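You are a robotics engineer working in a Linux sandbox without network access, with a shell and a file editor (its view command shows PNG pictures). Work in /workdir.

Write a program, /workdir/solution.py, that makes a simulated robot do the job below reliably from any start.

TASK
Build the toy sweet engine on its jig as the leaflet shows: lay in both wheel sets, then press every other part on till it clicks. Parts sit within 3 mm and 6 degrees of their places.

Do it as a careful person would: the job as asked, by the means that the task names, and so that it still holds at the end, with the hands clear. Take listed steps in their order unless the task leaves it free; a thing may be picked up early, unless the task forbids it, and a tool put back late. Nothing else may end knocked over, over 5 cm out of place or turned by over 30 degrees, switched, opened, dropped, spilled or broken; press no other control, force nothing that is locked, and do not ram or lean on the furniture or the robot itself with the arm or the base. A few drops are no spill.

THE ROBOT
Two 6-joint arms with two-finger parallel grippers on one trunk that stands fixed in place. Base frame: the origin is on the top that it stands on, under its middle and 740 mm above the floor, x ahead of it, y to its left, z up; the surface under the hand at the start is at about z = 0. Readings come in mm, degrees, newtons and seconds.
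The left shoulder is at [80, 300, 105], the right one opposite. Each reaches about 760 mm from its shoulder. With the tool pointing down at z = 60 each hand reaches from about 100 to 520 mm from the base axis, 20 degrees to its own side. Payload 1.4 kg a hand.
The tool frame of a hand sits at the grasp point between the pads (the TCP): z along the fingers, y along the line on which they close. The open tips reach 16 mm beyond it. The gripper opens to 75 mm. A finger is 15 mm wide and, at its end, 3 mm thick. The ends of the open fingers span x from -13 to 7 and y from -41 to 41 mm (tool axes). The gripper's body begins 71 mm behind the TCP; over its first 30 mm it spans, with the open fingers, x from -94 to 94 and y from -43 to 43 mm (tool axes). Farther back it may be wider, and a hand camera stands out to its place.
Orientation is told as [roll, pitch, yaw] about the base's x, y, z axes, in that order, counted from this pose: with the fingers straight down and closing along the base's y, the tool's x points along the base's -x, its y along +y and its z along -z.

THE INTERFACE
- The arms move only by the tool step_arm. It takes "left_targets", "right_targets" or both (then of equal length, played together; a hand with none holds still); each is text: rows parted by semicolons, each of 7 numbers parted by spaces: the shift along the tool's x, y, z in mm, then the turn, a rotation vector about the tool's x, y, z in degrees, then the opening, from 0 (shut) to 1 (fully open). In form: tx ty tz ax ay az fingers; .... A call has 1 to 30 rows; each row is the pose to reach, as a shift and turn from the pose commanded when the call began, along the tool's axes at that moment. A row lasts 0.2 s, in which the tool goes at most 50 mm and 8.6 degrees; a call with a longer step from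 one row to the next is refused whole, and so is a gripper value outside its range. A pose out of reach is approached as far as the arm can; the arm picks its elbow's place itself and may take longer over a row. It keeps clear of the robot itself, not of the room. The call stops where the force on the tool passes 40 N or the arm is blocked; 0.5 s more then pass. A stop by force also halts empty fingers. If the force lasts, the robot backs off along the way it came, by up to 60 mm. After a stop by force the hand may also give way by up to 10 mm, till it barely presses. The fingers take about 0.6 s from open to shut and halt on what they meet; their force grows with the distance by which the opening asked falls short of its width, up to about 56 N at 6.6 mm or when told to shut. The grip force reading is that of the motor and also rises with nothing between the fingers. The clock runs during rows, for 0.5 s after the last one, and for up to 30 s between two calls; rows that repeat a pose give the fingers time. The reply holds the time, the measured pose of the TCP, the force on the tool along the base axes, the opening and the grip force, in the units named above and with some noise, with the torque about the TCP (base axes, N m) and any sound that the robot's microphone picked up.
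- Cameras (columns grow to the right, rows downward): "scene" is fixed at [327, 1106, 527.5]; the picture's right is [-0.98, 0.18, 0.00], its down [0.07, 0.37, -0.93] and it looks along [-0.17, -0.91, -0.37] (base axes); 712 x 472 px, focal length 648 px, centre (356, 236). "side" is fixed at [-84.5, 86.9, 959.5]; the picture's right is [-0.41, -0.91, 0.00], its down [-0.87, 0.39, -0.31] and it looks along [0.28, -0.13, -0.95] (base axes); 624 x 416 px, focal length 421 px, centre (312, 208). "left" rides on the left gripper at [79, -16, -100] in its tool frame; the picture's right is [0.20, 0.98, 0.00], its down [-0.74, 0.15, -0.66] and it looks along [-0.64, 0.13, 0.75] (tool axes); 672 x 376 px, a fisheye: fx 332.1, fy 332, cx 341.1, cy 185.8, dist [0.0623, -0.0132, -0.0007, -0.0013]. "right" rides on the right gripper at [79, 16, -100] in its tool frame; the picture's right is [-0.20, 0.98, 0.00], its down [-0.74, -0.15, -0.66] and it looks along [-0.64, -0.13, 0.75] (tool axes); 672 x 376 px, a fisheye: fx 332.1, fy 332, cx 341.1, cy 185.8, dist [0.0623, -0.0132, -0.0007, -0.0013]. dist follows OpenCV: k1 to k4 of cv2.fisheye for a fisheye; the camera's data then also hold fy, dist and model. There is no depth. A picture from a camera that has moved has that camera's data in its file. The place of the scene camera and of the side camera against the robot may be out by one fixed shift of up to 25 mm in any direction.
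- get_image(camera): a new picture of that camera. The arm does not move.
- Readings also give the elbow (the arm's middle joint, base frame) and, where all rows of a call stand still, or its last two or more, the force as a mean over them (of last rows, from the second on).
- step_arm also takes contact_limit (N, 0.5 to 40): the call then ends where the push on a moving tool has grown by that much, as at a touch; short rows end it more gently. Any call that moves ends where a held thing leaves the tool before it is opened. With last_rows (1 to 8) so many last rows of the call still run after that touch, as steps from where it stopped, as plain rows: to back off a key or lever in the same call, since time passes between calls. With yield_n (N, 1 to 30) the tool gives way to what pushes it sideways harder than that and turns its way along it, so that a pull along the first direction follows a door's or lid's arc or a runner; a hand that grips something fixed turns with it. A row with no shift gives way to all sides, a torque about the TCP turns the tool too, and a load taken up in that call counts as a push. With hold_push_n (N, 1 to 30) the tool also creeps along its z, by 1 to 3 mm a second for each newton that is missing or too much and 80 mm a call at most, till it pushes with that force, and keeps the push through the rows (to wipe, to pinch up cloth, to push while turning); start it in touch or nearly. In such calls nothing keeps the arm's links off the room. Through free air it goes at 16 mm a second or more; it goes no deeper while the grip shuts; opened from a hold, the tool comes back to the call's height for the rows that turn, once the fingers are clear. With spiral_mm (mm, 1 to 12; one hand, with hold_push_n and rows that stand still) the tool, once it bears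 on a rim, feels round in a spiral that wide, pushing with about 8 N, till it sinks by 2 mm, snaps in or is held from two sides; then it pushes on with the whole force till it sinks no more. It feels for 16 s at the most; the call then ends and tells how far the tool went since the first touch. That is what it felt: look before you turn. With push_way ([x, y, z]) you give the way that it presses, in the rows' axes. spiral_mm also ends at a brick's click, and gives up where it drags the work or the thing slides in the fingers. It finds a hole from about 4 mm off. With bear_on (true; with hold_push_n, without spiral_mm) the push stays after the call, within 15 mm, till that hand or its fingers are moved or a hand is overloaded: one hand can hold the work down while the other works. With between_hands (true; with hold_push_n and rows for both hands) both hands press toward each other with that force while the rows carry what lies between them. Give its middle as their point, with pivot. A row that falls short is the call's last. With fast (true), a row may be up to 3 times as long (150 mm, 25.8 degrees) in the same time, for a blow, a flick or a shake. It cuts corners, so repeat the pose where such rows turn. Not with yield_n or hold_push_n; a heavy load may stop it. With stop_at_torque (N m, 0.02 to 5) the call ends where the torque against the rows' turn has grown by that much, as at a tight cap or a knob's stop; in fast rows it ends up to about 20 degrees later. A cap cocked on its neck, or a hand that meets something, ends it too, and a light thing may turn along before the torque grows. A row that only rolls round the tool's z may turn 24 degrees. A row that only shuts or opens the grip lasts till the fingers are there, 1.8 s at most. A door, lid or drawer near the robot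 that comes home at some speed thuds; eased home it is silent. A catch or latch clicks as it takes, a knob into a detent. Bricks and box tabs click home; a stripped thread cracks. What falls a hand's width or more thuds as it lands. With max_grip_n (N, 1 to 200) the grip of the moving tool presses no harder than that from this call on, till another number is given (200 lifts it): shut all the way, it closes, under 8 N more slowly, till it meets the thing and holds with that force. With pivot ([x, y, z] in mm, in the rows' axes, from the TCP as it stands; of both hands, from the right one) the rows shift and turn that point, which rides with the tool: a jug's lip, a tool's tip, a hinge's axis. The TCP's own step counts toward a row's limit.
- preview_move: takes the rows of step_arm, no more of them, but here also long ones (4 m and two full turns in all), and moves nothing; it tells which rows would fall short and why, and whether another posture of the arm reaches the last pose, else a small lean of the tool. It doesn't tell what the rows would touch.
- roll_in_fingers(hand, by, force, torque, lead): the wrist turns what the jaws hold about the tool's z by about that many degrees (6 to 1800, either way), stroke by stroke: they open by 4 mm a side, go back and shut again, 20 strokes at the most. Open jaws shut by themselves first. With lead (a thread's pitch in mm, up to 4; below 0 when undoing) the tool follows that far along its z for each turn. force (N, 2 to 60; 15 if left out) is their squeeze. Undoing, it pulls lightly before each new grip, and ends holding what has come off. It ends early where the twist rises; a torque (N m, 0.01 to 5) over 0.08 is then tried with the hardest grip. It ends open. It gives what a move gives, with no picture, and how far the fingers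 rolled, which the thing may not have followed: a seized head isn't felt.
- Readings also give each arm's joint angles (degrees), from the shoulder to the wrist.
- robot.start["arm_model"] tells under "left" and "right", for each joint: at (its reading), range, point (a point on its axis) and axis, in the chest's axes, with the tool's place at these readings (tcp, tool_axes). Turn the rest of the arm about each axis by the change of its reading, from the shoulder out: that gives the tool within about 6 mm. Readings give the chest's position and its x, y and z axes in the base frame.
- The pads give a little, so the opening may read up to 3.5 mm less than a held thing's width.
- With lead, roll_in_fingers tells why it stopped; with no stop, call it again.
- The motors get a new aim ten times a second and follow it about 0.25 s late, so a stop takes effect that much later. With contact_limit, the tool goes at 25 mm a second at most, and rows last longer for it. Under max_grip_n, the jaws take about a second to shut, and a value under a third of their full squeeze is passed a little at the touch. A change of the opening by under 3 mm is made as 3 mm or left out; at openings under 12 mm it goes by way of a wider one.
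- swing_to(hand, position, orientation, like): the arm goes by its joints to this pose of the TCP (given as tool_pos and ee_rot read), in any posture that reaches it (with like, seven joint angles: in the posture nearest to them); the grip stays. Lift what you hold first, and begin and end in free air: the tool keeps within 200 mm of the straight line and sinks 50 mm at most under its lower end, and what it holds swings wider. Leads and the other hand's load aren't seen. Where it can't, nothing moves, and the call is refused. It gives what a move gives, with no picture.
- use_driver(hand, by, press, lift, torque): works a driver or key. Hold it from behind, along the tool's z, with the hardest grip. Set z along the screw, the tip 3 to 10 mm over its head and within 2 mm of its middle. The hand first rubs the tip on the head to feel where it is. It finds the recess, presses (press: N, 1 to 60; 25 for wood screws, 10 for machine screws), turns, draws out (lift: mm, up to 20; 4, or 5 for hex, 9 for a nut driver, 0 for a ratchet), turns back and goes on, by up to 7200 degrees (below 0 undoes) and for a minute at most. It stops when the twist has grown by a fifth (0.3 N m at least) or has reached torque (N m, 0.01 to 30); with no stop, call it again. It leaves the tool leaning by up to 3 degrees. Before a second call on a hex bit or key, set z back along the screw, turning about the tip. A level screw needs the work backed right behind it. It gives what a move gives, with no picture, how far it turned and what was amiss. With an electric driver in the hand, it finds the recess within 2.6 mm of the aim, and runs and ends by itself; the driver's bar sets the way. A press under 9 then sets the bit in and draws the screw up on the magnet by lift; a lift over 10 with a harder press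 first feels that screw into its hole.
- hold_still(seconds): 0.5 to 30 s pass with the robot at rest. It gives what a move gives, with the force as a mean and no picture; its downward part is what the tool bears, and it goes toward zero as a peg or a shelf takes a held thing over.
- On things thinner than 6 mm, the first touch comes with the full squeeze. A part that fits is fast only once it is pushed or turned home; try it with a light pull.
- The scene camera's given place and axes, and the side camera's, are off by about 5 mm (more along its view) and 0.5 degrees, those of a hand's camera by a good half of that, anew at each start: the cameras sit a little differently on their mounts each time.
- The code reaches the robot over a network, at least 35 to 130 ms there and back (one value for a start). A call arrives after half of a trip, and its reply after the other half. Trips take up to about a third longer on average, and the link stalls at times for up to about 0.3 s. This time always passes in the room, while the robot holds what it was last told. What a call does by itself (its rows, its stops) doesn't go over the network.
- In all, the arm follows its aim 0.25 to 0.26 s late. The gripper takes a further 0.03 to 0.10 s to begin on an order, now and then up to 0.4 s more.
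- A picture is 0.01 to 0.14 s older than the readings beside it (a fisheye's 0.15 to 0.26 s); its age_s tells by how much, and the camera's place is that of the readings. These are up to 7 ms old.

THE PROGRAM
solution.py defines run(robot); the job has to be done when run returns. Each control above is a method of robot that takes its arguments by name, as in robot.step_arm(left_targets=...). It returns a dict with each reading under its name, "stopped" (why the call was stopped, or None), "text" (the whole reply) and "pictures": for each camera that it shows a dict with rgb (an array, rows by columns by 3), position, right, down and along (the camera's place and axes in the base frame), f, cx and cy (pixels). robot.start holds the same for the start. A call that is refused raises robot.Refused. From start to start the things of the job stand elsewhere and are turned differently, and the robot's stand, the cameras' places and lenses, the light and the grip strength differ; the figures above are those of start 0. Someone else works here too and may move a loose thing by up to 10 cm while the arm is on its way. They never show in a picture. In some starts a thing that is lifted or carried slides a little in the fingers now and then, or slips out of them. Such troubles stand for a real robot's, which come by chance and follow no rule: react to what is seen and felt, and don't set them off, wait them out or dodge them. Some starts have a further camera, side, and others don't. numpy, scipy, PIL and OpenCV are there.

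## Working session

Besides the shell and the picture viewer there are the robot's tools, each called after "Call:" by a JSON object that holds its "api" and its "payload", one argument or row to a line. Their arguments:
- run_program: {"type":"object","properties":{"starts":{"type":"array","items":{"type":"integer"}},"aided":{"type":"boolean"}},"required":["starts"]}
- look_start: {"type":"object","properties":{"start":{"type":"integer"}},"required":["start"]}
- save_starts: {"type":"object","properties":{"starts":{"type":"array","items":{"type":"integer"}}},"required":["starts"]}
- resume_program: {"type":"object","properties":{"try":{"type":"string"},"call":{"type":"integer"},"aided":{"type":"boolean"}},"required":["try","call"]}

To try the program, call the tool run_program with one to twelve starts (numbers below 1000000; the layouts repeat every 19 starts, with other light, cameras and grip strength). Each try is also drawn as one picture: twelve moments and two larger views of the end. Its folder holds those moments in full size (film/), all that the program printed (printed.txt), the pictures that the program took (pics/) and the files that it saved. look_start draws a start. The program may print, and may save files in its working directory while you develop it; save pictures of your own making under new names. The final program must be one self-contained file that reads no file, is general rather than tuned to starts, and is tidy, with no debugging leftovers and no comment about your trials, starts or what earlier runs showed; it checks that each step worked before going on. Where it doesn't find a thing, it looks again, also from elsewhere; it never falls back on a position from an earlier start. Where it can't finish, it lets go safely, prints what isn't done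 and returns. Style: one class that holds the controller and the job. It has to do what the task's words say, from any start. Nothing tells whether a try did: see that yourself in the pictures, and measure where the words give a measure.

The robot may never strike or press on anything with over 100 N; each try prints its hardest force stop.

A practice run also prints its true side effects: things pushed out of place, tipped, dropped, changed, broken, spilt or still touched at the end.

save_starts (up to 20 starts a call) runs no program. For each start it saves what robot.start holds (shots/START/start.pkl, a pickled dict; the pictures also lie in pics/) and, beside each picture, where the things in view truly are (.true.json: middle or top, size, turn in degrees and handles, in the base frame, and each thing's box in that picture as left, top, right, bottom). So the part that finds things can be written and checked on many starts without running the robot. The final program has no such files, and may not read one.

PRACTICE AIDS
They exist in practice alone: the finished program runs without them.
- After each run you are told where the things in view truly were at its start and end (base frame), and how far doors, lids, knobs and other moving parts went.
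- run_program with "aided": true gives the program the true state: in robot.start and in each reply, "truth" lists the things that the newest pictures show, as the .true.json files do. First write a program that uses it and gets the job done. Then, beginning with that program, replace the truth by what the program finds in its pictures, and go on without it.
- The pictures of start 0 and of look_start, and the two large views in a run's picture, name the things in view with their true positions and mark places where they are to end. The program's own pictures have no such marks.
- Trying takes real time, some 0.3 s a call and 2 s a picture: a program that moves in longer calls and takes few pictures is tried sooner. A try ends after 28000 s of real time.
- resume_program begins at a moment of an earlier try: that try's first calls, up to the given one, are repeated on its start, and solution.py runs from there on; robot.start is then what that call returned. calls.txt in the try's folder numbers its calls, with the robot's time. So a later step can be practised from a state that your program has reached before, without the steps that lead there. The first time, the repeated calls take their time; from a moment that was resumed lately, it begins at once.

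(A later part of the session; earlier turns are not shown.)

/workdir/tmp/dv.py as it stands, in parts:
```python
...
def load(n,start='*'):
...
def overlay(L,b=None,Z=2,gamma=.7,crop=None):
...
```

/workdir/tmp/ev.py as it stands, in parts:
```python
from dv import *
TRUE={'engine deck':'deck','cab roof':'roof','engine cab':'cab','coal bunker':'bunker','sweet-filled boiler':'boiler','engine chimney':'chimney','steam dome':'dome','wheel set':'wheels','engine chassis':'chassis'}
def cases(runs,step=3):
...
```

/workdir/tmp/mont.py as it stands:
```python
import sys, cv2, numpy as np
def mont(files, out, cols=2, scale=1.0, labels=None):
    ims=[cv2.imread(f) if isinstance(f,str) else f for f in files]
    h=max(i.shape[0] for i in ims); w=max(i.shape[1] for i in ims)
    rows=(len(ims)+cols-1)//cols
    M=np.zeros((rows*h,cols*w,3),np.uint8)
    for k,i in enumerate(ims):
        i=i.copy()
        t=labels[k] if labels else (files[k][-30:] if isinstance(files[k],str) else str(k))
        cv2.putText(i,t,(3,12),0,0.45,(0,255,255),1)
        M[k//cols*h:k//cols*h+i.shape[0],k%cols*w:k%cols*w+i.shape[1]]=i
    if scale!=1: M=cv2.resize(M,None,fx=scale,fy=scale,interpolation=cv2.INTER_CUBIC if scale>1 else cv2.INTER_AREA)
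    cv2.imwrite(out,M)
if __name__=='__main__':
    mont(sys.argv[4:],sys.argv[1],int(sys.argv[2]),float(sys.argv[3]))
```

View /workdir/tmp/a.png

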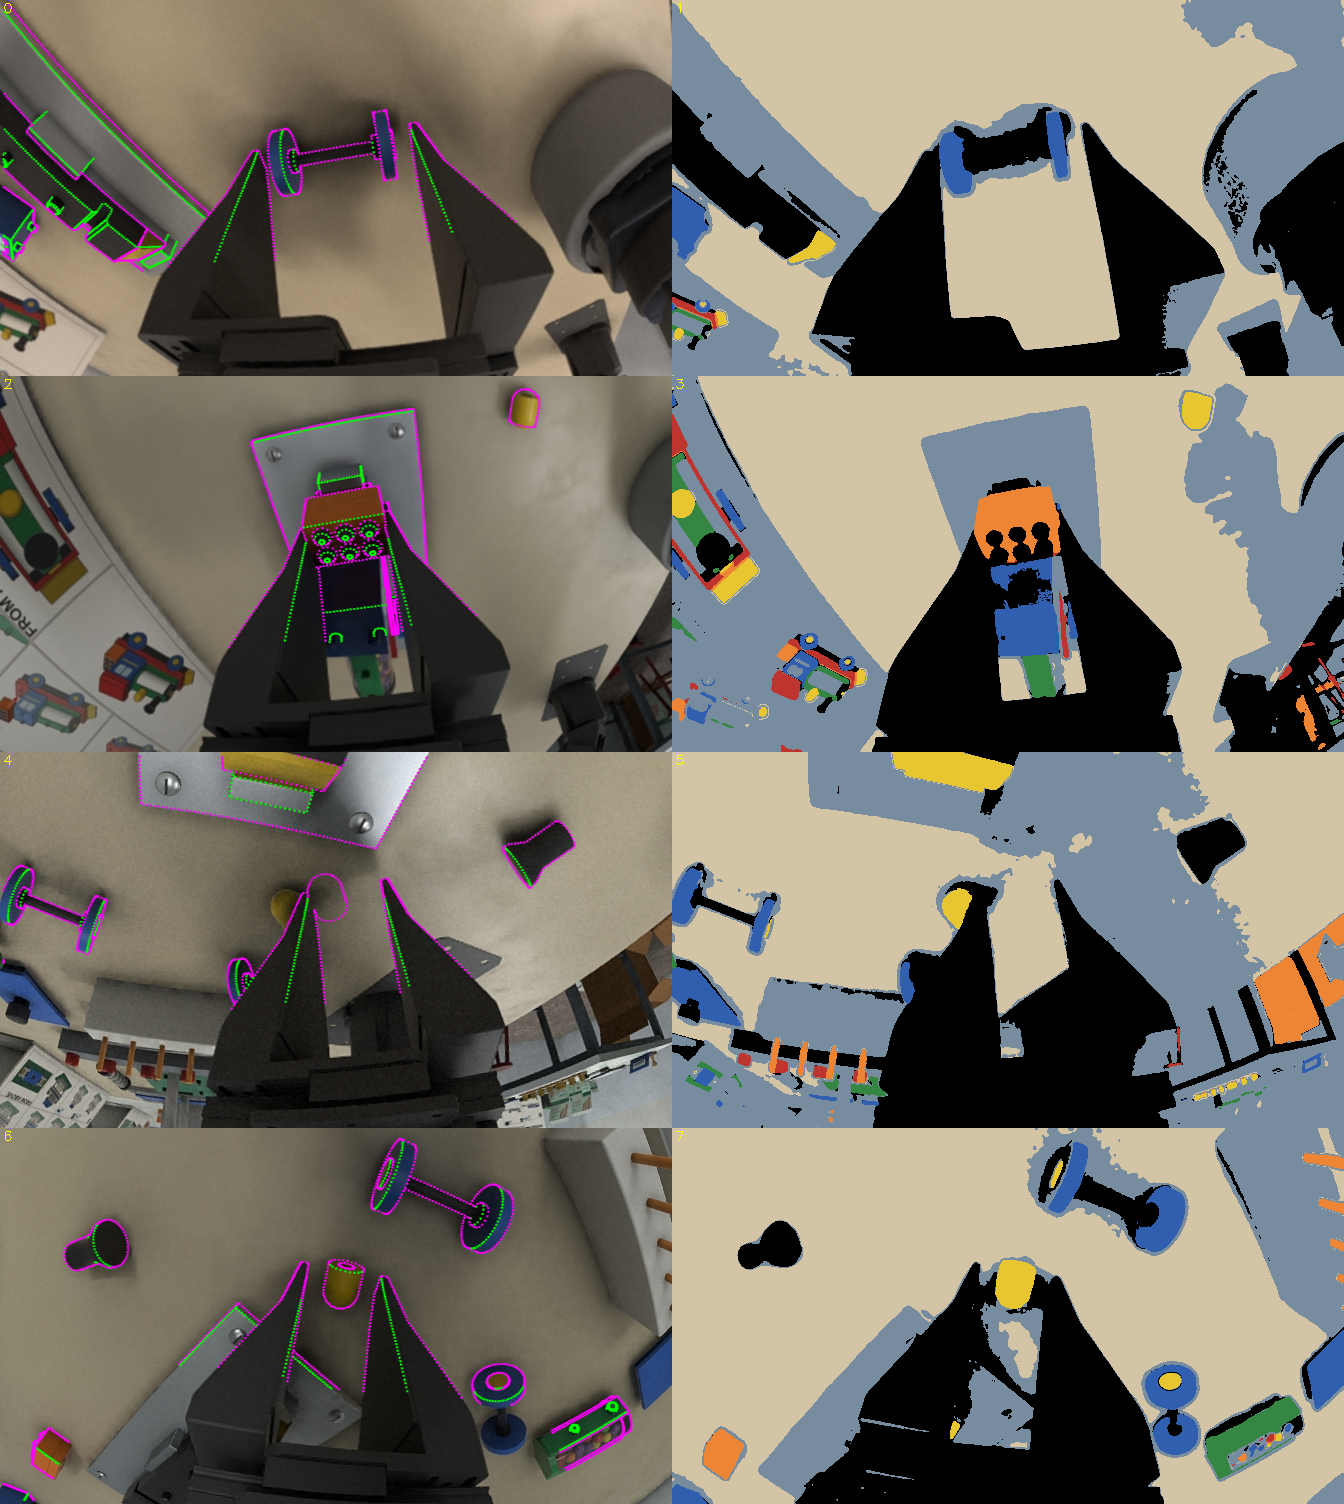

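```bash
cd /workdir && sed -n 40,100p runs/015_start0/printed.txt | cut -c1-260
```

```text
   dome          on None     face 1 merit 0.88 doubts 0 [167.  194.4   7.5] yaw 44.0
   front wheels  on None     face 0 merit 0.61 doubts 0 [161.9 263.1  14. ] yaw 130.2
   rear wheels   on None     face 0 merit 0.69 doubts 0 [285.8 253.1  14. ] yaw 81.3
   boiler        on None     face 1 merit 0.76 doubts 0 [357.1 305.8  15. ] yaw -94.3
   jig           on None     face 0 merit 0.89 doubts 0 [227.2  74.3  10.4] yaw -77.6
   chassis       on jig      face 0 merit 0.85 doubts 0 [226.3  78.7  24.2] yaw -77.7
    left {'offset': [0.45, 0.17, 0.51, 2.76, 0.58, -1.7], 'flex': [0.0, 0.08, 0.07, 0.51, 0.66, 0.2], 'play': [0.15, 0.01, -0.0, 0.18, 0.11, 0.37], 'stand': [6.22, 0.23, -0.02, -0.17, -1.06, 0.0], 'camera': [-0.2, -2.43, -2.54, -0.15, 0.01, -0.21]} 
      fric [[0.31, 0.28, 0.33, 0.37, 0.87, 0.79], [0.16, 0.12, 0.13, 0.08, 0.18, 0.16], [0.0, -0.02, -0.02, -0.02, -0.02, 0.0], [0.0, 0.0, -0.08, 0.14, 0.2, 0.04]] stic [0.15 0.15 0.15 0.15 0.15 0.15]
    right {'offset': [0.36, -0.05, -0.23, -0.63, -0.87, 1.32], 'flex': [-0.0, 0.06, 0.07, 0.16, 0.55, 0.03], 'play': [0.11, 0.01, -0.01, 0.12, 0.13, 0.26], 'stand': [-5.9, -4.44, 0.56, 0.08, -0.76, 0.0], 'camera': [-3.31, 2.06, -3.48, -0.24, 0.12, 0.15]} 
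      fric [[0.22, 0.31, 0.55, 0.77, 0.69, 0.89], [0.16, 0.14, 0.21, 0.06, 0.18, 0.16], [0.0, 0.01, -0.12, -0.0, -0.01, 0.0], [-0.4, 0.08, -0.51, 0.35, -0.3, 0.32]] stic [0.15 0.15 0.15 0.15 0.15 0.15]
== checkpoint advance front wheels call 74 real 93s
  PLAN front wheels face 0 0.3s None
   ROOM front wheels
   #75 {'stops so far': 2}
   #77 {'stops so far': 2}
  look 20 #78 l 0.5s chimn:0.70(0.2) deck:0.96(0.3) dome:0.87 front:0.66 rear :0.72(0.2) boile:0.00(0.0) jig:0.85(0.5) chass:0.93 | new []
   #80 {'stops so far': 2}
  look 21 #81 l 0.4s chimn:0.00(0.0) deck:0.44(0.1) dome:0.68 front:0.65 rear :0.71 jig:0.82(0.5) chass:0.75(0.3) | new []
   #83 {'stops so far': 2}
  look 22 #84 l 0.3s bunke:0.00(0.0) chimn:0.80 deck:0.00(0.0) dome:0.66 front:0.71 rear :0.70 boile:0.84 jig:0.74(0.1) chass:0.00(0.1) | new []
   #85 {'stops so far': 2}
   #87 {'stops so far': 2}
  look 23 #88 l 0.3s cab:0.00(0.0) bunke:0.84 roof:0.00(0.0) chimn:0.77(0.3) deck:0.91 jig:0.93(0.4) chass:0.93 | new []
   #90 {'stops so far': 2}
  look 24 #91 l 0.2s deck:0.91 dome:0.85 front:0.65 rear :0.67 boile:0.72(0.2) jig:0.87 chass:0.90 | new []
   #93 {'stops so far': 2}
   #94 {'stops so far': 2}
  look 25 #95 l 0.2s cab:0.87 bunke:0.93 chimn:0.67 deck:0.95(0.3) dome:0.88 front:0.71 jig:0.82 chass:0.86 | new []
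  PLAN front wheels face 0 0.4s None
  PLAN dome face 1 0.7s ('right', 'w', 15, 'tilt 75', 'pick tilt 15', 'to face', 1, array([128.,  29.,   8.]), 'cost 5.6')
   #97 {'stops so far': 2}
   #98 {'stops so far': 2}
   #99 {'stops so far': 2}
   #103 {'stops so far': 2}
   #104 {'stops so far': 2}
  look 26 #105 r 0.3s chimn:0.67 dome:0.34(0.2) front:0.22(0.2) rear :0.57 jig:0.86(0.3) chass:0.63(0.2) | new []
   #106 {'stops so far': 2}
  look 27 #107 r 0.1s chimn:0.68 dome:0.00 front:0.33(0.3) rear :0.63 boile:0.04(0.0) | new []
   MISHAP #107 dome: it is not where it was
      TRUE steam dome [185.0, 212.0, 7.0] -131.0 90
   #108 {'stops so far': 2}
   #109 {'stops so far': 2}
front wheels: it is not where it was
== checkpoint advance front wheels call 109 real 132s
  PLAN front wheels face 0 0.4s None
   ROOM front wheels
   #111 {'stops so far': 2}
   #112 {'stops so far': 2}
   #113 {'stops so far': 2}
   #115 {'stops so far': 2}
  look 28 #116 l 0.4s chimn:0.71(0.2) deck:0.99(0.4) dome:0.00 front:0.66 rear :0.70(0.2) boile:0.00(0.0) jig:0.84(0.5) chass:0.93 | new ['dome']
   #118 {'stops so far': 2}
   #119 {'stops so far': 2}
  look 29 #120 l 0.4s chimn:0.00(0.0) deck:0.43(0.1) dome:0.82 front:0.65 rear :0.70 jig:0.81(0.5) chass:0.69(0.3) | new []
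   #122 {'stops so far': 2}
  look 30 #123 l 0.3s bunke:0.00(0.0) chimn:0.80 deck:0.00(0.0) dome:0.65(0.3) front:0.72 rear :0.73 boile:0.85 jig:0.70(0.1) chass:0.00(0.1) | new []
   #124 {'stops so far': 2}
   #126 {'stops so far': 2}
  look 31 #127 l 0.3s cab:0.00(0.0) bunke:0.82 roof:0.00(0.0) chimn:0.82(0.3) deck:0.92 jig:0.91(0.4) chass:0.89 | new []
   #129 {'stops so far': 2}
  look 32 #130 l 0.3s deck:0.93 dome:0.83 front:0.65 rear :0.66 boile:0.71(0.3) jig:0.88 chass:0.90 | new []
```

```bash
cd /workdir && grep -n -A1 "MISHAP" runs/015_start0/printed.txt runs/015_start3/printed.txt runs/015_start11/printed.txt | grep -v "^--" | cut -c1-170; cat > tmp/t.py <<'E'
from dv import *
ims=[]
for st,c in [(0,105),(0,146),(0,220),(11,1169)]:
    G=load(15,st); L=G['at'][c]
    ims+=[overlay(L,Z=1,gamma=.8)]
mont(ims,'tmp/a.png',2,1.0)
E
python3 tmp/t.py
```

```text
runs/015_start0/printed.txt:78:   MISHAP #107 dome: it is not where it was
runs/015_start0/printed.txt-79-      TRUE steam dome [185.0, 212.0, 7.0] -131.0 90
runs/015_start0/printed.txt:115:   MISHAP #146 dome: it is not where it was
runs/015_start0/printed.txt-116-      TRUE steam dome [185.0, 212.0, 7.0] -131.0 90
runs/015_start0/printed.txt:150:   MISHAP #182 dome: it is not where it was
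runs/015_start0/printed.txt-151-      TRUE steam dome [185.0, 212.0, 7.0] -131.0 90
runs/015_start0/printed.txt:186:   MISHAP #220 dome: it is not where it was
runs/015_start0/printed.txt-187-      TRUE steam dome [185.0, 212.0, 7.0] -131.0 90
runs/015_start3/printed.txt:43:   MISHAP #86 front wheels: it is not where it was
runs/015_start3/printed.txt-44-      TRUE wheel set [134.0, 138.0, 14.0] -122.0 11
runs/015_start3/printed.txt:55:   MISHAP #101 front wheels: it is not where it was
runs/015_start3/printed.txt-56-      TRUE wheel set [134.0, 138.0, 14.0] -122.0 11
runs/015_start3/printed.txt:66:   MISHAP #115 front wheels: it is not where it was
runs/015_start3/printed.txt-67-      TRUE wheel set [134.0, 138.0, 14.0] -122.0 11
runs/015_start3/printed.txt:368:   MISHAP #622 dome: it lies otherwise than planned
runs/015_start3/printed.txt-369-      TRUE steam dome [356.0, 188.0, 8.0] 106.0 90
runs/015_start3/printed.txt:526:   MISHAP #944 dome: it lies otherwise than planned
runs/015_start3/printed.txt-527-      TRUE steam dome [425.0, 141.0, 7.0] 165.0 90
runs/015_start11/printed.txt:169:   MISHAP #175 deck: the fingers do not get round it
runs/015_start11/printed.txt-170-      TRUE engine deck [271.0, -169.0, 8.0] -4.0 0
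runs/015_start11/printed.txt:221:   MISHAP #220 deck: the fingers do not get round it
runs/015_start11/printed.txt-222-      TRUE engine deck [380.0, -456.0, 8.0] 59.0 0
runs/015_start11/printed.txt:475:   MISHAP #413 deck: it does not go home
runs/015_start11/printed.txt-476-      TRUE engine deck [255.0, -19.0, 42.0] -99.0 2
runs/015_start11/printed.txt:827:   MISHAP #718 bunker: the fingers do not get round it
runs/015_start11/printed.txt-828-      TRUE coal bunker [343.0, -379.0, 11.0] -88.0 90
runs/015_start11/printed.txt:849:   MISHAP #736 bunker: the fingers do not get round it
runs/015_start11/printed.txt-850-      TRUE coal bunker [349.0, -380.0, 11.0] -79.0 90
runs/015_start11/printed.txt:1177:   MISHAP #995 bunker: it does not go home
runs/015_start11/printed.txt-1178-      TRUE coal bunker [240.0, -90.0, 61.0] -100.0 1
runs/015_start11/printed.txt:1207:   MISHAP #1021 bunker: the fingers do not get round it
runs/015_start11/printed.txt-1208-      TRUE coal bunker [417.0, -438.0, 13.0] -177.0 0
runs/015_start11/printed.txt:1234:   MISHAP #1044 bunker: the fingers do not get round it
runs/015_start11/printed.txt-1235-      TRUE coal bunker [416.0, -437.0, 13.0] -177.0 0
runs/015_start11/printed.txt:1254:   MISHAP #1061 bunker: the fingers do not get round it
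runs/015_start11/printed.txt-1255-      TRUE coal bunker [416.0, -437.0, 13.0] -177.0 0
runs/015_start11/printed.txt:1274:   MISHAP #1078 bunker: the fingers do not get round it
runs/015_start11/printed.txt-1275-      TRUE coal bunker [415.0, -437.0, 13.0] 180.0 0
runs/015_start11/printed.txt:1434:   MISHAP #1215 roof: the fingers do not get round it
runs/015_start11/printed.txt-1435-      TRUE cab roof [333.0, -258.0, 7.0] 121.0 0
runs/015_start11/printed.txt:1607:   MISHAP #1362 dome: it lies otherwise than planned
runs/015_start11/printed.txt-1608-      TRUE steam dome [137.0, -91.0, 8.0] 72.0 90
runs/015_start11/printed.txt:1656:   MISHAP #1409 dome: it lies otherwise than planned
runs/015_start11/printed.txt-1657-      TRUE steam dome [129.0, -138.0, 10.0] -178.0 0
```

View /workdir/tmp/a.png

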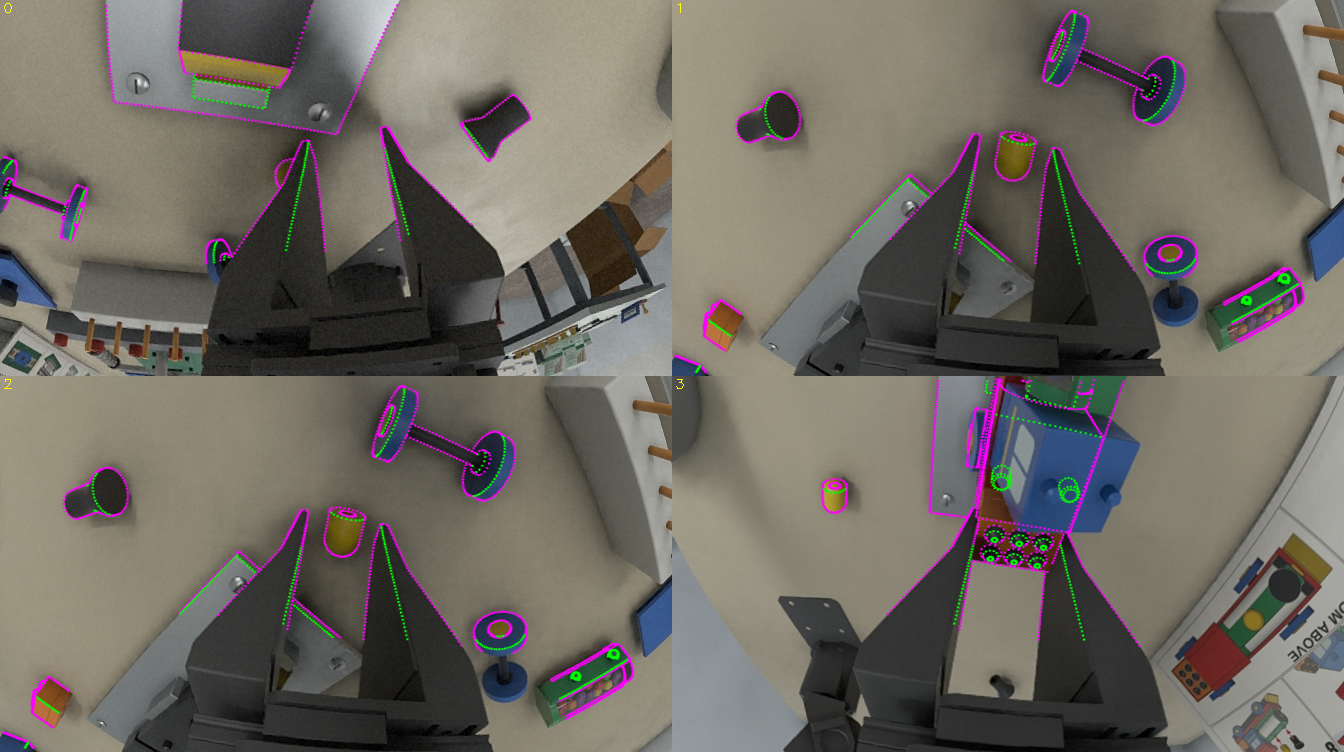

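```bash
cd /workdir && grep -v "stops so far" runs/015_start11/printed.txt | grep -n "" | awk -F: '/#115[0-9]|#116|#117|#118/{print}' | cut -c1-250; cat > tmp/t.py <<'E'
from dv import *
ims=[]
G=load(15,11)
ns=[L['n'] for L in G['looks'] if 1140<L['n']<1200]; print(ns)
for L in G['looks']:
    if 1140<L['n']<1200: print(L['n'],[(t['name'][-7:],t['centre'],t['tilt']) for t in L['truth'] if t['name'][-4:] in ('ssis',' cab','nker','deck')])
E
python3 tmp/t.py
```

```text
60:  look 33 #116 l 0.3s cab:0.83 bunke:0.00(0.0) roof:0.00(0.0) chimn:0.00(0.0) dome:0.00(0.0) jig:0.88(0.5) chass:0.80 front:0.68 boile:0.64 deck:0.00(0.0) | new []
61:   #116 front wheels READY off [ 1.05  0.71 10.87  0.21 -0.09 -0.52] F [0.5, -0.2, -1.3] gap 48.0 aim-q [ 0.12 -0.3  -0.2   0.16  0.02  0.07]
62:   #118 front wheels pressed 2 off [-0.01 -0.23  0.2  -0.85  1.1  -0.45] F [1.1, -1.6, 5.1] gap 48.0 aim-q [ 0.02  1.5   0.74 -1.01 -0.16  0.09]
627:  look 282 #1152 l 0.3s cab:0.25 bunke:0.50(0.4) roof:0.00(0.0) chimn:0.00(0.0) dome:0.67 jig:0.47(0.1) chass:0.00(0.0) rear :0.25(0.3) deck:0.02(0.0) | new []
629:  look 283 #1155 l 0.3s cab:0.23 bunke:0.45(0.4) roof:0.00(0.0) chimn:0.00(0.0) dome:0.67 jig:0.41(0.1) chass:0.00(0.0) rear :0.24(0.3) deck:0.02(0.0) | new []
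631:  look 284 #1158 l 0.2s cab:0.23 bunke:0.54(0.4) roof:0.00(0.0) chimn:0.00(0.0) dome:0.60 jig:0.34(0.1) chass:0.00(0.0) rear :0.26(0.3) deck:0.01(0.0) | new []
633:  look 285 #1161 l 0.3s cab:0.23 bunke:0.50(0.4) roof:0.00(0.0) chimn:0.00(0.0) dome:0.69 jig:0.43(0.1) chass:0.00(0.0) rear :0.26(0.3) deck:0.02(0.0) | new []
635:   #1163 bunker READY off [ 0.32  0.16 10.37 -0.18  0.09 -0.34] F [0.6, -0.5, -0.5] gap 31.6 aim-q [ 0.14 -0.39 -0.23 -0.   -0.05  0.13]
636:   #1166 bunker pressed 8 off [-0.48 -0.46  9.16 -0.35  0.29 -0.37] F [2.5, -7.3, 13.4] gap 31.6 aim-q [ 0.13  2.32  2.66 -2.85 -0.14  0.03]
637:  look 286 #1169 l 0.4s cab:0.22 bunke:0.58 roof:0.00(0.0) chimn:0.00(0.0) dome:0.68 jig:0.44(0.1) chass:0.00(0.0) rear :0.24(0.3) deck:0.04(0.0) | new []
638:  look 287 #1171 l 0.4s cab:0.19 bunke:0.58(0.4) roof:0.00(0.0) chimn:0.00(0.0) dome:0.62 jig:0.40(0.1) chass:0.00(0.0) rear :0.16(0.3) boile:0.03(0.2) deck:0.04(0.0) | new []
640:  look 288 #1173 l 0.3s cab:0.20 bunke:0.51(0.4) roof:0.00(0.0) chimn:0.00(0.0) dome:0.68 jig:0.41(0.1) chass:0.00(0.0) rear :0.16(0.3) deck:0.05(0.0) | new []
642:  look 289 #1175 l 0.3s cab:0.21 bunke:0.51(0.4) roof:0.00(0.0) chimn:0.00(0.0) dome:0.67 jig:0.41(0.1) chass:0.00(0.0) rear :0.15(0.3) deck:0.05(0.0) | new []
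643:   #1175 bunker READY off [ 0.81  0.07 10.07 -0.23 -0.09 -0.35] F [0.4, -2.6, -0.3] gap 31.6 aim-q [ 0.12 -0.4  -0.2  -0.03 -0.12 -0.03]
644:   #1178 bunker pressed 8 off [-0.23 -1.29  9.13 -0.59  0.2  -0.25] F [1.9, -8.1, 14.0] gap 31.6 aim-q [ 0.21  2.21  2.84 -3.12 -0.25  0.14]
645:  look 290 #1181 l 0.4s cab:0.82 bunke:0.63 roof:0.00(0.0) chimn:0.00(0.0) dome:0.65 jig:0.88(0.1) chass:0.00(0.0) rear :0.53(0.3) deck:0.26(0.0) | new []
646:  look 291 #1183 l 0.4s cab:0.78 bunke:0.55(0.3) roof:0.00(0.0) chimn:0.00(0.0) dome:0.67 jig:0.85(0.1) chass:0.00(0.0) rear :0.53(0.3) boile:0.57(0.2) deck:0.77(0.0) | new []
647:   #1183 bunker READY off [-0.44  0.15 10.42  0.19 -0.36 -0.26] F [4.5, -11.0, 3.3] gap 31.6 aim-q [ 0.33 -1.41  0.07 -0.   -0.82 -0.81]
648:   #1186 bunker pressed 8 off [-0.89 -0.23  0.87 -0.26  0.28 -0.25] F [2.5, -7.2, 10.6] gap 31.6 aim-q [ 0.21  1.58  1.92 -1.99 -0.24 -0.03]
[1141, 1147, 1149, 1152, 1155, 1158, 1161, 1169, 1171, 1173, 1175, 1181, 1183, 1194]
1141 [('ne deck', [258.0, -18.0, 39.0], 15), ('ine cab', [261.0, -44.0, 66.0], 15), (' bunker', [127.0, 94.0, 43.0], 0), ('chassis', [257.0, -11.0, 28.0], 15)]
1147 [('ne deck', [258.0, -18.0, 39.0], 15), ('ine cab', [261.0, -44.0, 66.0], 15), (' bunker', [246.0, -74.0, 74.0], 1), ('chassis', [257.0, -11.0, 28.0], 15)]
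1149 [('ne deck', [258.0, -18.0, 39.0], 15), ('ine cab', [261.0, -44.0, 66.0], 15), (' bunker', [246.0, -74.0, 62.0], 1), ('chassis', [257.0, -11.0, 28.0], 15)]
1152 [('ne deck', [259.0, -18.0, 39.0], 15), ('ine cab', [261.0, -44.0, 66.0], 15), (' bunker', [247.0, -74.0, 62.0], 2), ('chassis', [257.0, -11.0, 28.0], 15)]
1155 [('ne deck', [259.0, -18.0, 39.0], 15), ('ine cab', [261.0, -44.0, 66.0], 15), (' bunker', [248.0, -74.0, 62.0], 2), ('chassis', [257.0, -11.0, 28.0], 15)]
1158 [('ne deck', [259.0, -18.0, 39.0], 15), ('ine cab', [261.0, -44.0, 66.0], 15), (' bunker', [247.0, -74.0, 62.0], 2), ('chassis', [257.0, -11.0, 28.0], 15)]
1161 [('ne deck', [259.0, -18.0, 39.0], 15), ('ine cab', [261.0, -44.0, 66.0], 15), (' bunker', [248.0, -74.0, 62.0], 2), ('chassis', [257.0, -11.0, 28.0], 15)]
1169 [('ne deck', [260.0, -19.0, 39.0], 14), ('ine cab', [262.0, -45.0, 66.0], 14), (' bunker', [248.0, -76.0, 68.0], 2), ('chassis', [258.0, -11.0, 27.0], 14)]
1171 [('ne deck', [260.0, -19.0, 39.0], 14), ('ine cab', [262.0, -45.0, 66.0], 14), (' bunker', [247.0, -74.0, 61.0], 2), ('chassis', [258.0, -11.0, 27.0], 14)]
1173 [('ne deck', [260.0, -19.0, 39.0], 14), ('ine cab', [262.0, -45.0, 66.0], 14), (' bunker', [247.0, -74.0, 61.0], 2), ('chassis', [259.0, -11.0, 27.0], 14)]
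1175 [('ne deck', [260.0, -19.0, 39.0], 14), ('ine cab', [262.0, -45.0, 66.0], 14), (' bunker', [247.0, -74.0, 61.0], 2), ('chassis', [259.0, -11.0, 27.0], 14)]
1181 [('ne deck', [257.0, -18.0, 36.0], 0), ('ine cab', [253.0, -43.0, 63.0], 0), (' bunker', [244.0, -75.0, 66.0], 2), ('chassis', [258.0, -11.0, 24.0], 0)]
1183 [('ne deck', [257.0, -18.0, 36.0], 0), ('ine cab', [253.0, -43.0, 63.0], 0), (' bunker', [248.0, -72.0, 61.0], 2), ('chassis', [258.0, -11.0, 24.0], 0)]
1194 [('ne deck', [257.0, -18.0, 36.0], 0), ('ine cab', [253.0, -43.0, 63.0], 0), (' bunker', [248.0, -73.0, 51.0], 0), ('chassis', [258.0, -11.0, 24.0], 0)]
```

```bash
cd /workdir && cat > tmp/t.py <<'E'
from dv import *
for n,st in [(14,9),(15,11),(15,3)]:
    G=load(n,st); prev=None
    for L in G['looks']:
        t=[t for t in L['truth'] if t['name']=='engine chassis']
        if t:
            cur=(t[0]['centre'],t[0]['tilt'])
            if prev is None or norm(np.subtract(cur[0],prev[0]))>1.5 or abs(cur[1]-prev[1])>1: print(n,st,L['n'],cur,t[0]['yaw']); prev=cur
E
python3 tmp/t.py; grep -v "stops so far" runs/015_start11/printed.txt | grep "bunker READY\|bunker pressed" | cut -c1-250 | head -24
```

```text
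   #839 bunker READY off [-14.69   4.76  12.84  -0.77   0.3    0.41] F [2.3, 2.1, 5.9] gap 31.2 aim-q [-0.53 -0.48 -0.89 -2.24 -1.18  0.73]
   #840 bunker pressed 8 off [-14.57   3.74  12.63  -0.93   0.5    0.47] F [-1.4, -1.2, 12.4] gap 31.2 aim-q [-0.76  2.38  0.24  0.06 -1.21  0.39]
   #859 bunker READY off [-15.43   3.33  11.1    0.38   0.11  -0.62] F [3.0, 0.8, 3.3] gap 31.2 aim-q [ 0.14 -0.55 -1.2  -1.74 -0.54  0.61]
   #860 bunker pressed 8 off [-16.23   1.92  10.75   0.26   0.39  -0.72] F [-1.7, -0.9, 11.2] gap 31.2 aim-q [-0.47  2.15  0.17  0.06 -1.11  0.38]
   #879 bunker READY off [-17.43   4.93  11.39  -0.22   0.87  -0.13] F [1.8, 1.3, 3.3] gap 31.2 aim-q [-0.37 -0.65 -1.14 -2.18 -1.34  0.37]
   #881 bunker pressed 8 off [-24.49   3.33   5.48  -0.22   2.96  -0.42] F [-0.3, -0.4, 11.1] gap 31.2 aim-q [-0.45  1.81  0.39 -1.27 -1.89  0.28]
   #900 bunker READY off [-22.47   5.94  10.27  -0.92   2.51  -0.42] F [2.0, 1.5, 2.4] gap 31.2 aim-q [-0.38 -1.13 -1.3  -3.6  -2.04 -0.02]
   #902 bunker pressed 8 off [-28.8    5.7    3.59  -0.89   4.28  -0.42] F [-0.4, -0.9, 10.7] gap 31.2 aim-q [-0.41  1.84 -0.21 -0.93 -1.82  0.31]
   #913 bunker pressed 35 off [-41.1  -29.34 -15.8   -9.21   6.88  -1.94] F [4.4, -4.5, 35.3] gap 31.6 aim-q [ 1.19  5.91  4.43 -7.69 -9.56  0.24]
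   #932 bunker READY off [-15.82   2.8   14.58  -2.27   1.22   0.49] F [2.2, 0.5, 5.3] gap 31.2 aim-q [-0.42 -0.27 -0.93 -2.4  -2.57  0.63]
   #933 bunker pressed 8 off [-24.06  -5.5    6.71  -3.11   4.22  -0.14] F [0.5, -3.0, 8.3] gap 31.2 aim-q [ 0.11  1.21 -0.26 -0.07 -3.07  0.38]
   #952 bunker READY off [-18.     2.98  14.11  -0.88   2.93   0.04] F [0.8, 0.6, 3.8] gap 31.2 aim-q [-0.38 -0.32 -1.38 -2.43 -2.1   0.31]
   #953 bunker pressed 8 off [-24.11  -1.12   8.58  -1.3    5.42  -0.12] F [-0.3, -1.3, 8.9] gap 31.2 aim-q [-0.42  1.61 -0.22 -0.29 -2.48  0.31]
   #972 bunker READY off [-18.54   4.58  10.7    1.12   1.9   -0.59] F [2.9, 2.4, 3.9] gap 31.2 aim-q [-0.1  -1.02 -1.18 -2.25 -1.18  0.37]
   #973 bunker pressed 8 off [-21.47   1.12   8.93   0.57   2.91  -0.84] F [-0.8, -1.0, 9.5] gap 31.2 aim-q [-0.44  1.89 -0.26  0.07 -1.85  0.27]
   #992 bunker READY off [-19.73   5.74  13.68  -0.55   3.42   0.  ] F [0.5, 1.1, 4.1] gap 31.2 aim-q [-0.34 -0.41 -1.51 -3.25 -2.3   0.25]
   #993 bunker pressed 8 off [-24.38   1.05   8.77  -1.03   5.32  -0.34] F [-0.7, -1.4, 10.5] gap 31.2 aim-q [-0.23  1.86 -0.25 -0.11 -2.32  0.27]
   #1163 bunker READY off [ 0.32  0.16 10.37 -0.18  0.09 -0.34] F [0.6, -0.5, -0.5] gap 31.6 aim-q [ 0.14 -0.39 -0.23 -0.   -0.05  0.13]
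   #1166 bunker pressed 8 off [-0.48 -0.46  9.16 -0.35  0.29 -0.37] F [2.5, -7.3, 13.4] gap 31.6 aim-q [ 0.13  2.32  2.66 -2.85 -0.14  0.03]
   #1175 bunker READY off [ 0.81  0.07 10.07 -0.23 -0.09 -0.35] F [0.4, -2.6, -0.3] gap 31.6 aim-q [ 0.12 -0.4  -0.2  -0.03 -0.12 -0.03]
   #1178 bunker pressed 8 off [-0.23 -1.29  9.13 -0.59  0.2  -0.25] F [1.9, -8.1, 14.0] gap 31.6 aim-q [ 0.21  2.21  2.84 -3.12 -0.25  0.14]
   #1183 bunker READY off [-0.44  0.15 10.42  0.19 -0.36 -0.26] F [4.5, -11.0, 3.3] gap 31.6 aim-q [ 0.33 -1.41  0.07 -0.   -0.82 -0.81]
   #1186 bunker pressed 8 off [-0.89 -0.23  0.87 -0.26  0.28 -0.25] F [2.5, -7.2, 10.6] gap 31.6 aim-q [ 0.21  1.58  1.92 -1.99 -0.24 -0.03]
   #1190 bunker pressed 35 off [-1.99 -0.78 -0.81  0.54 -0.8  -0.23] F [1.1, -5.7, 18.6] gap 31.6 aim-q [ 0.38  4.29  3.2  -4.49 -0.17  0.02]Traceback (most recent call last):
  File "/workdir/tmp/t.py", line 3, in <module>
    G=load(n,st); prev=None
  File "/workdir/tmp/dv.py", line 13, in load
    d=folder(n,start); G=pickle.load(open(d+'/log.pkl','rb'))
                                     ~~~~^^^^^^^^^^^^^^^^^^^
FileNotFoundError: [Errno 2] No such file or directory: '/workdir/runs/014_start9/log.pkl'
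```

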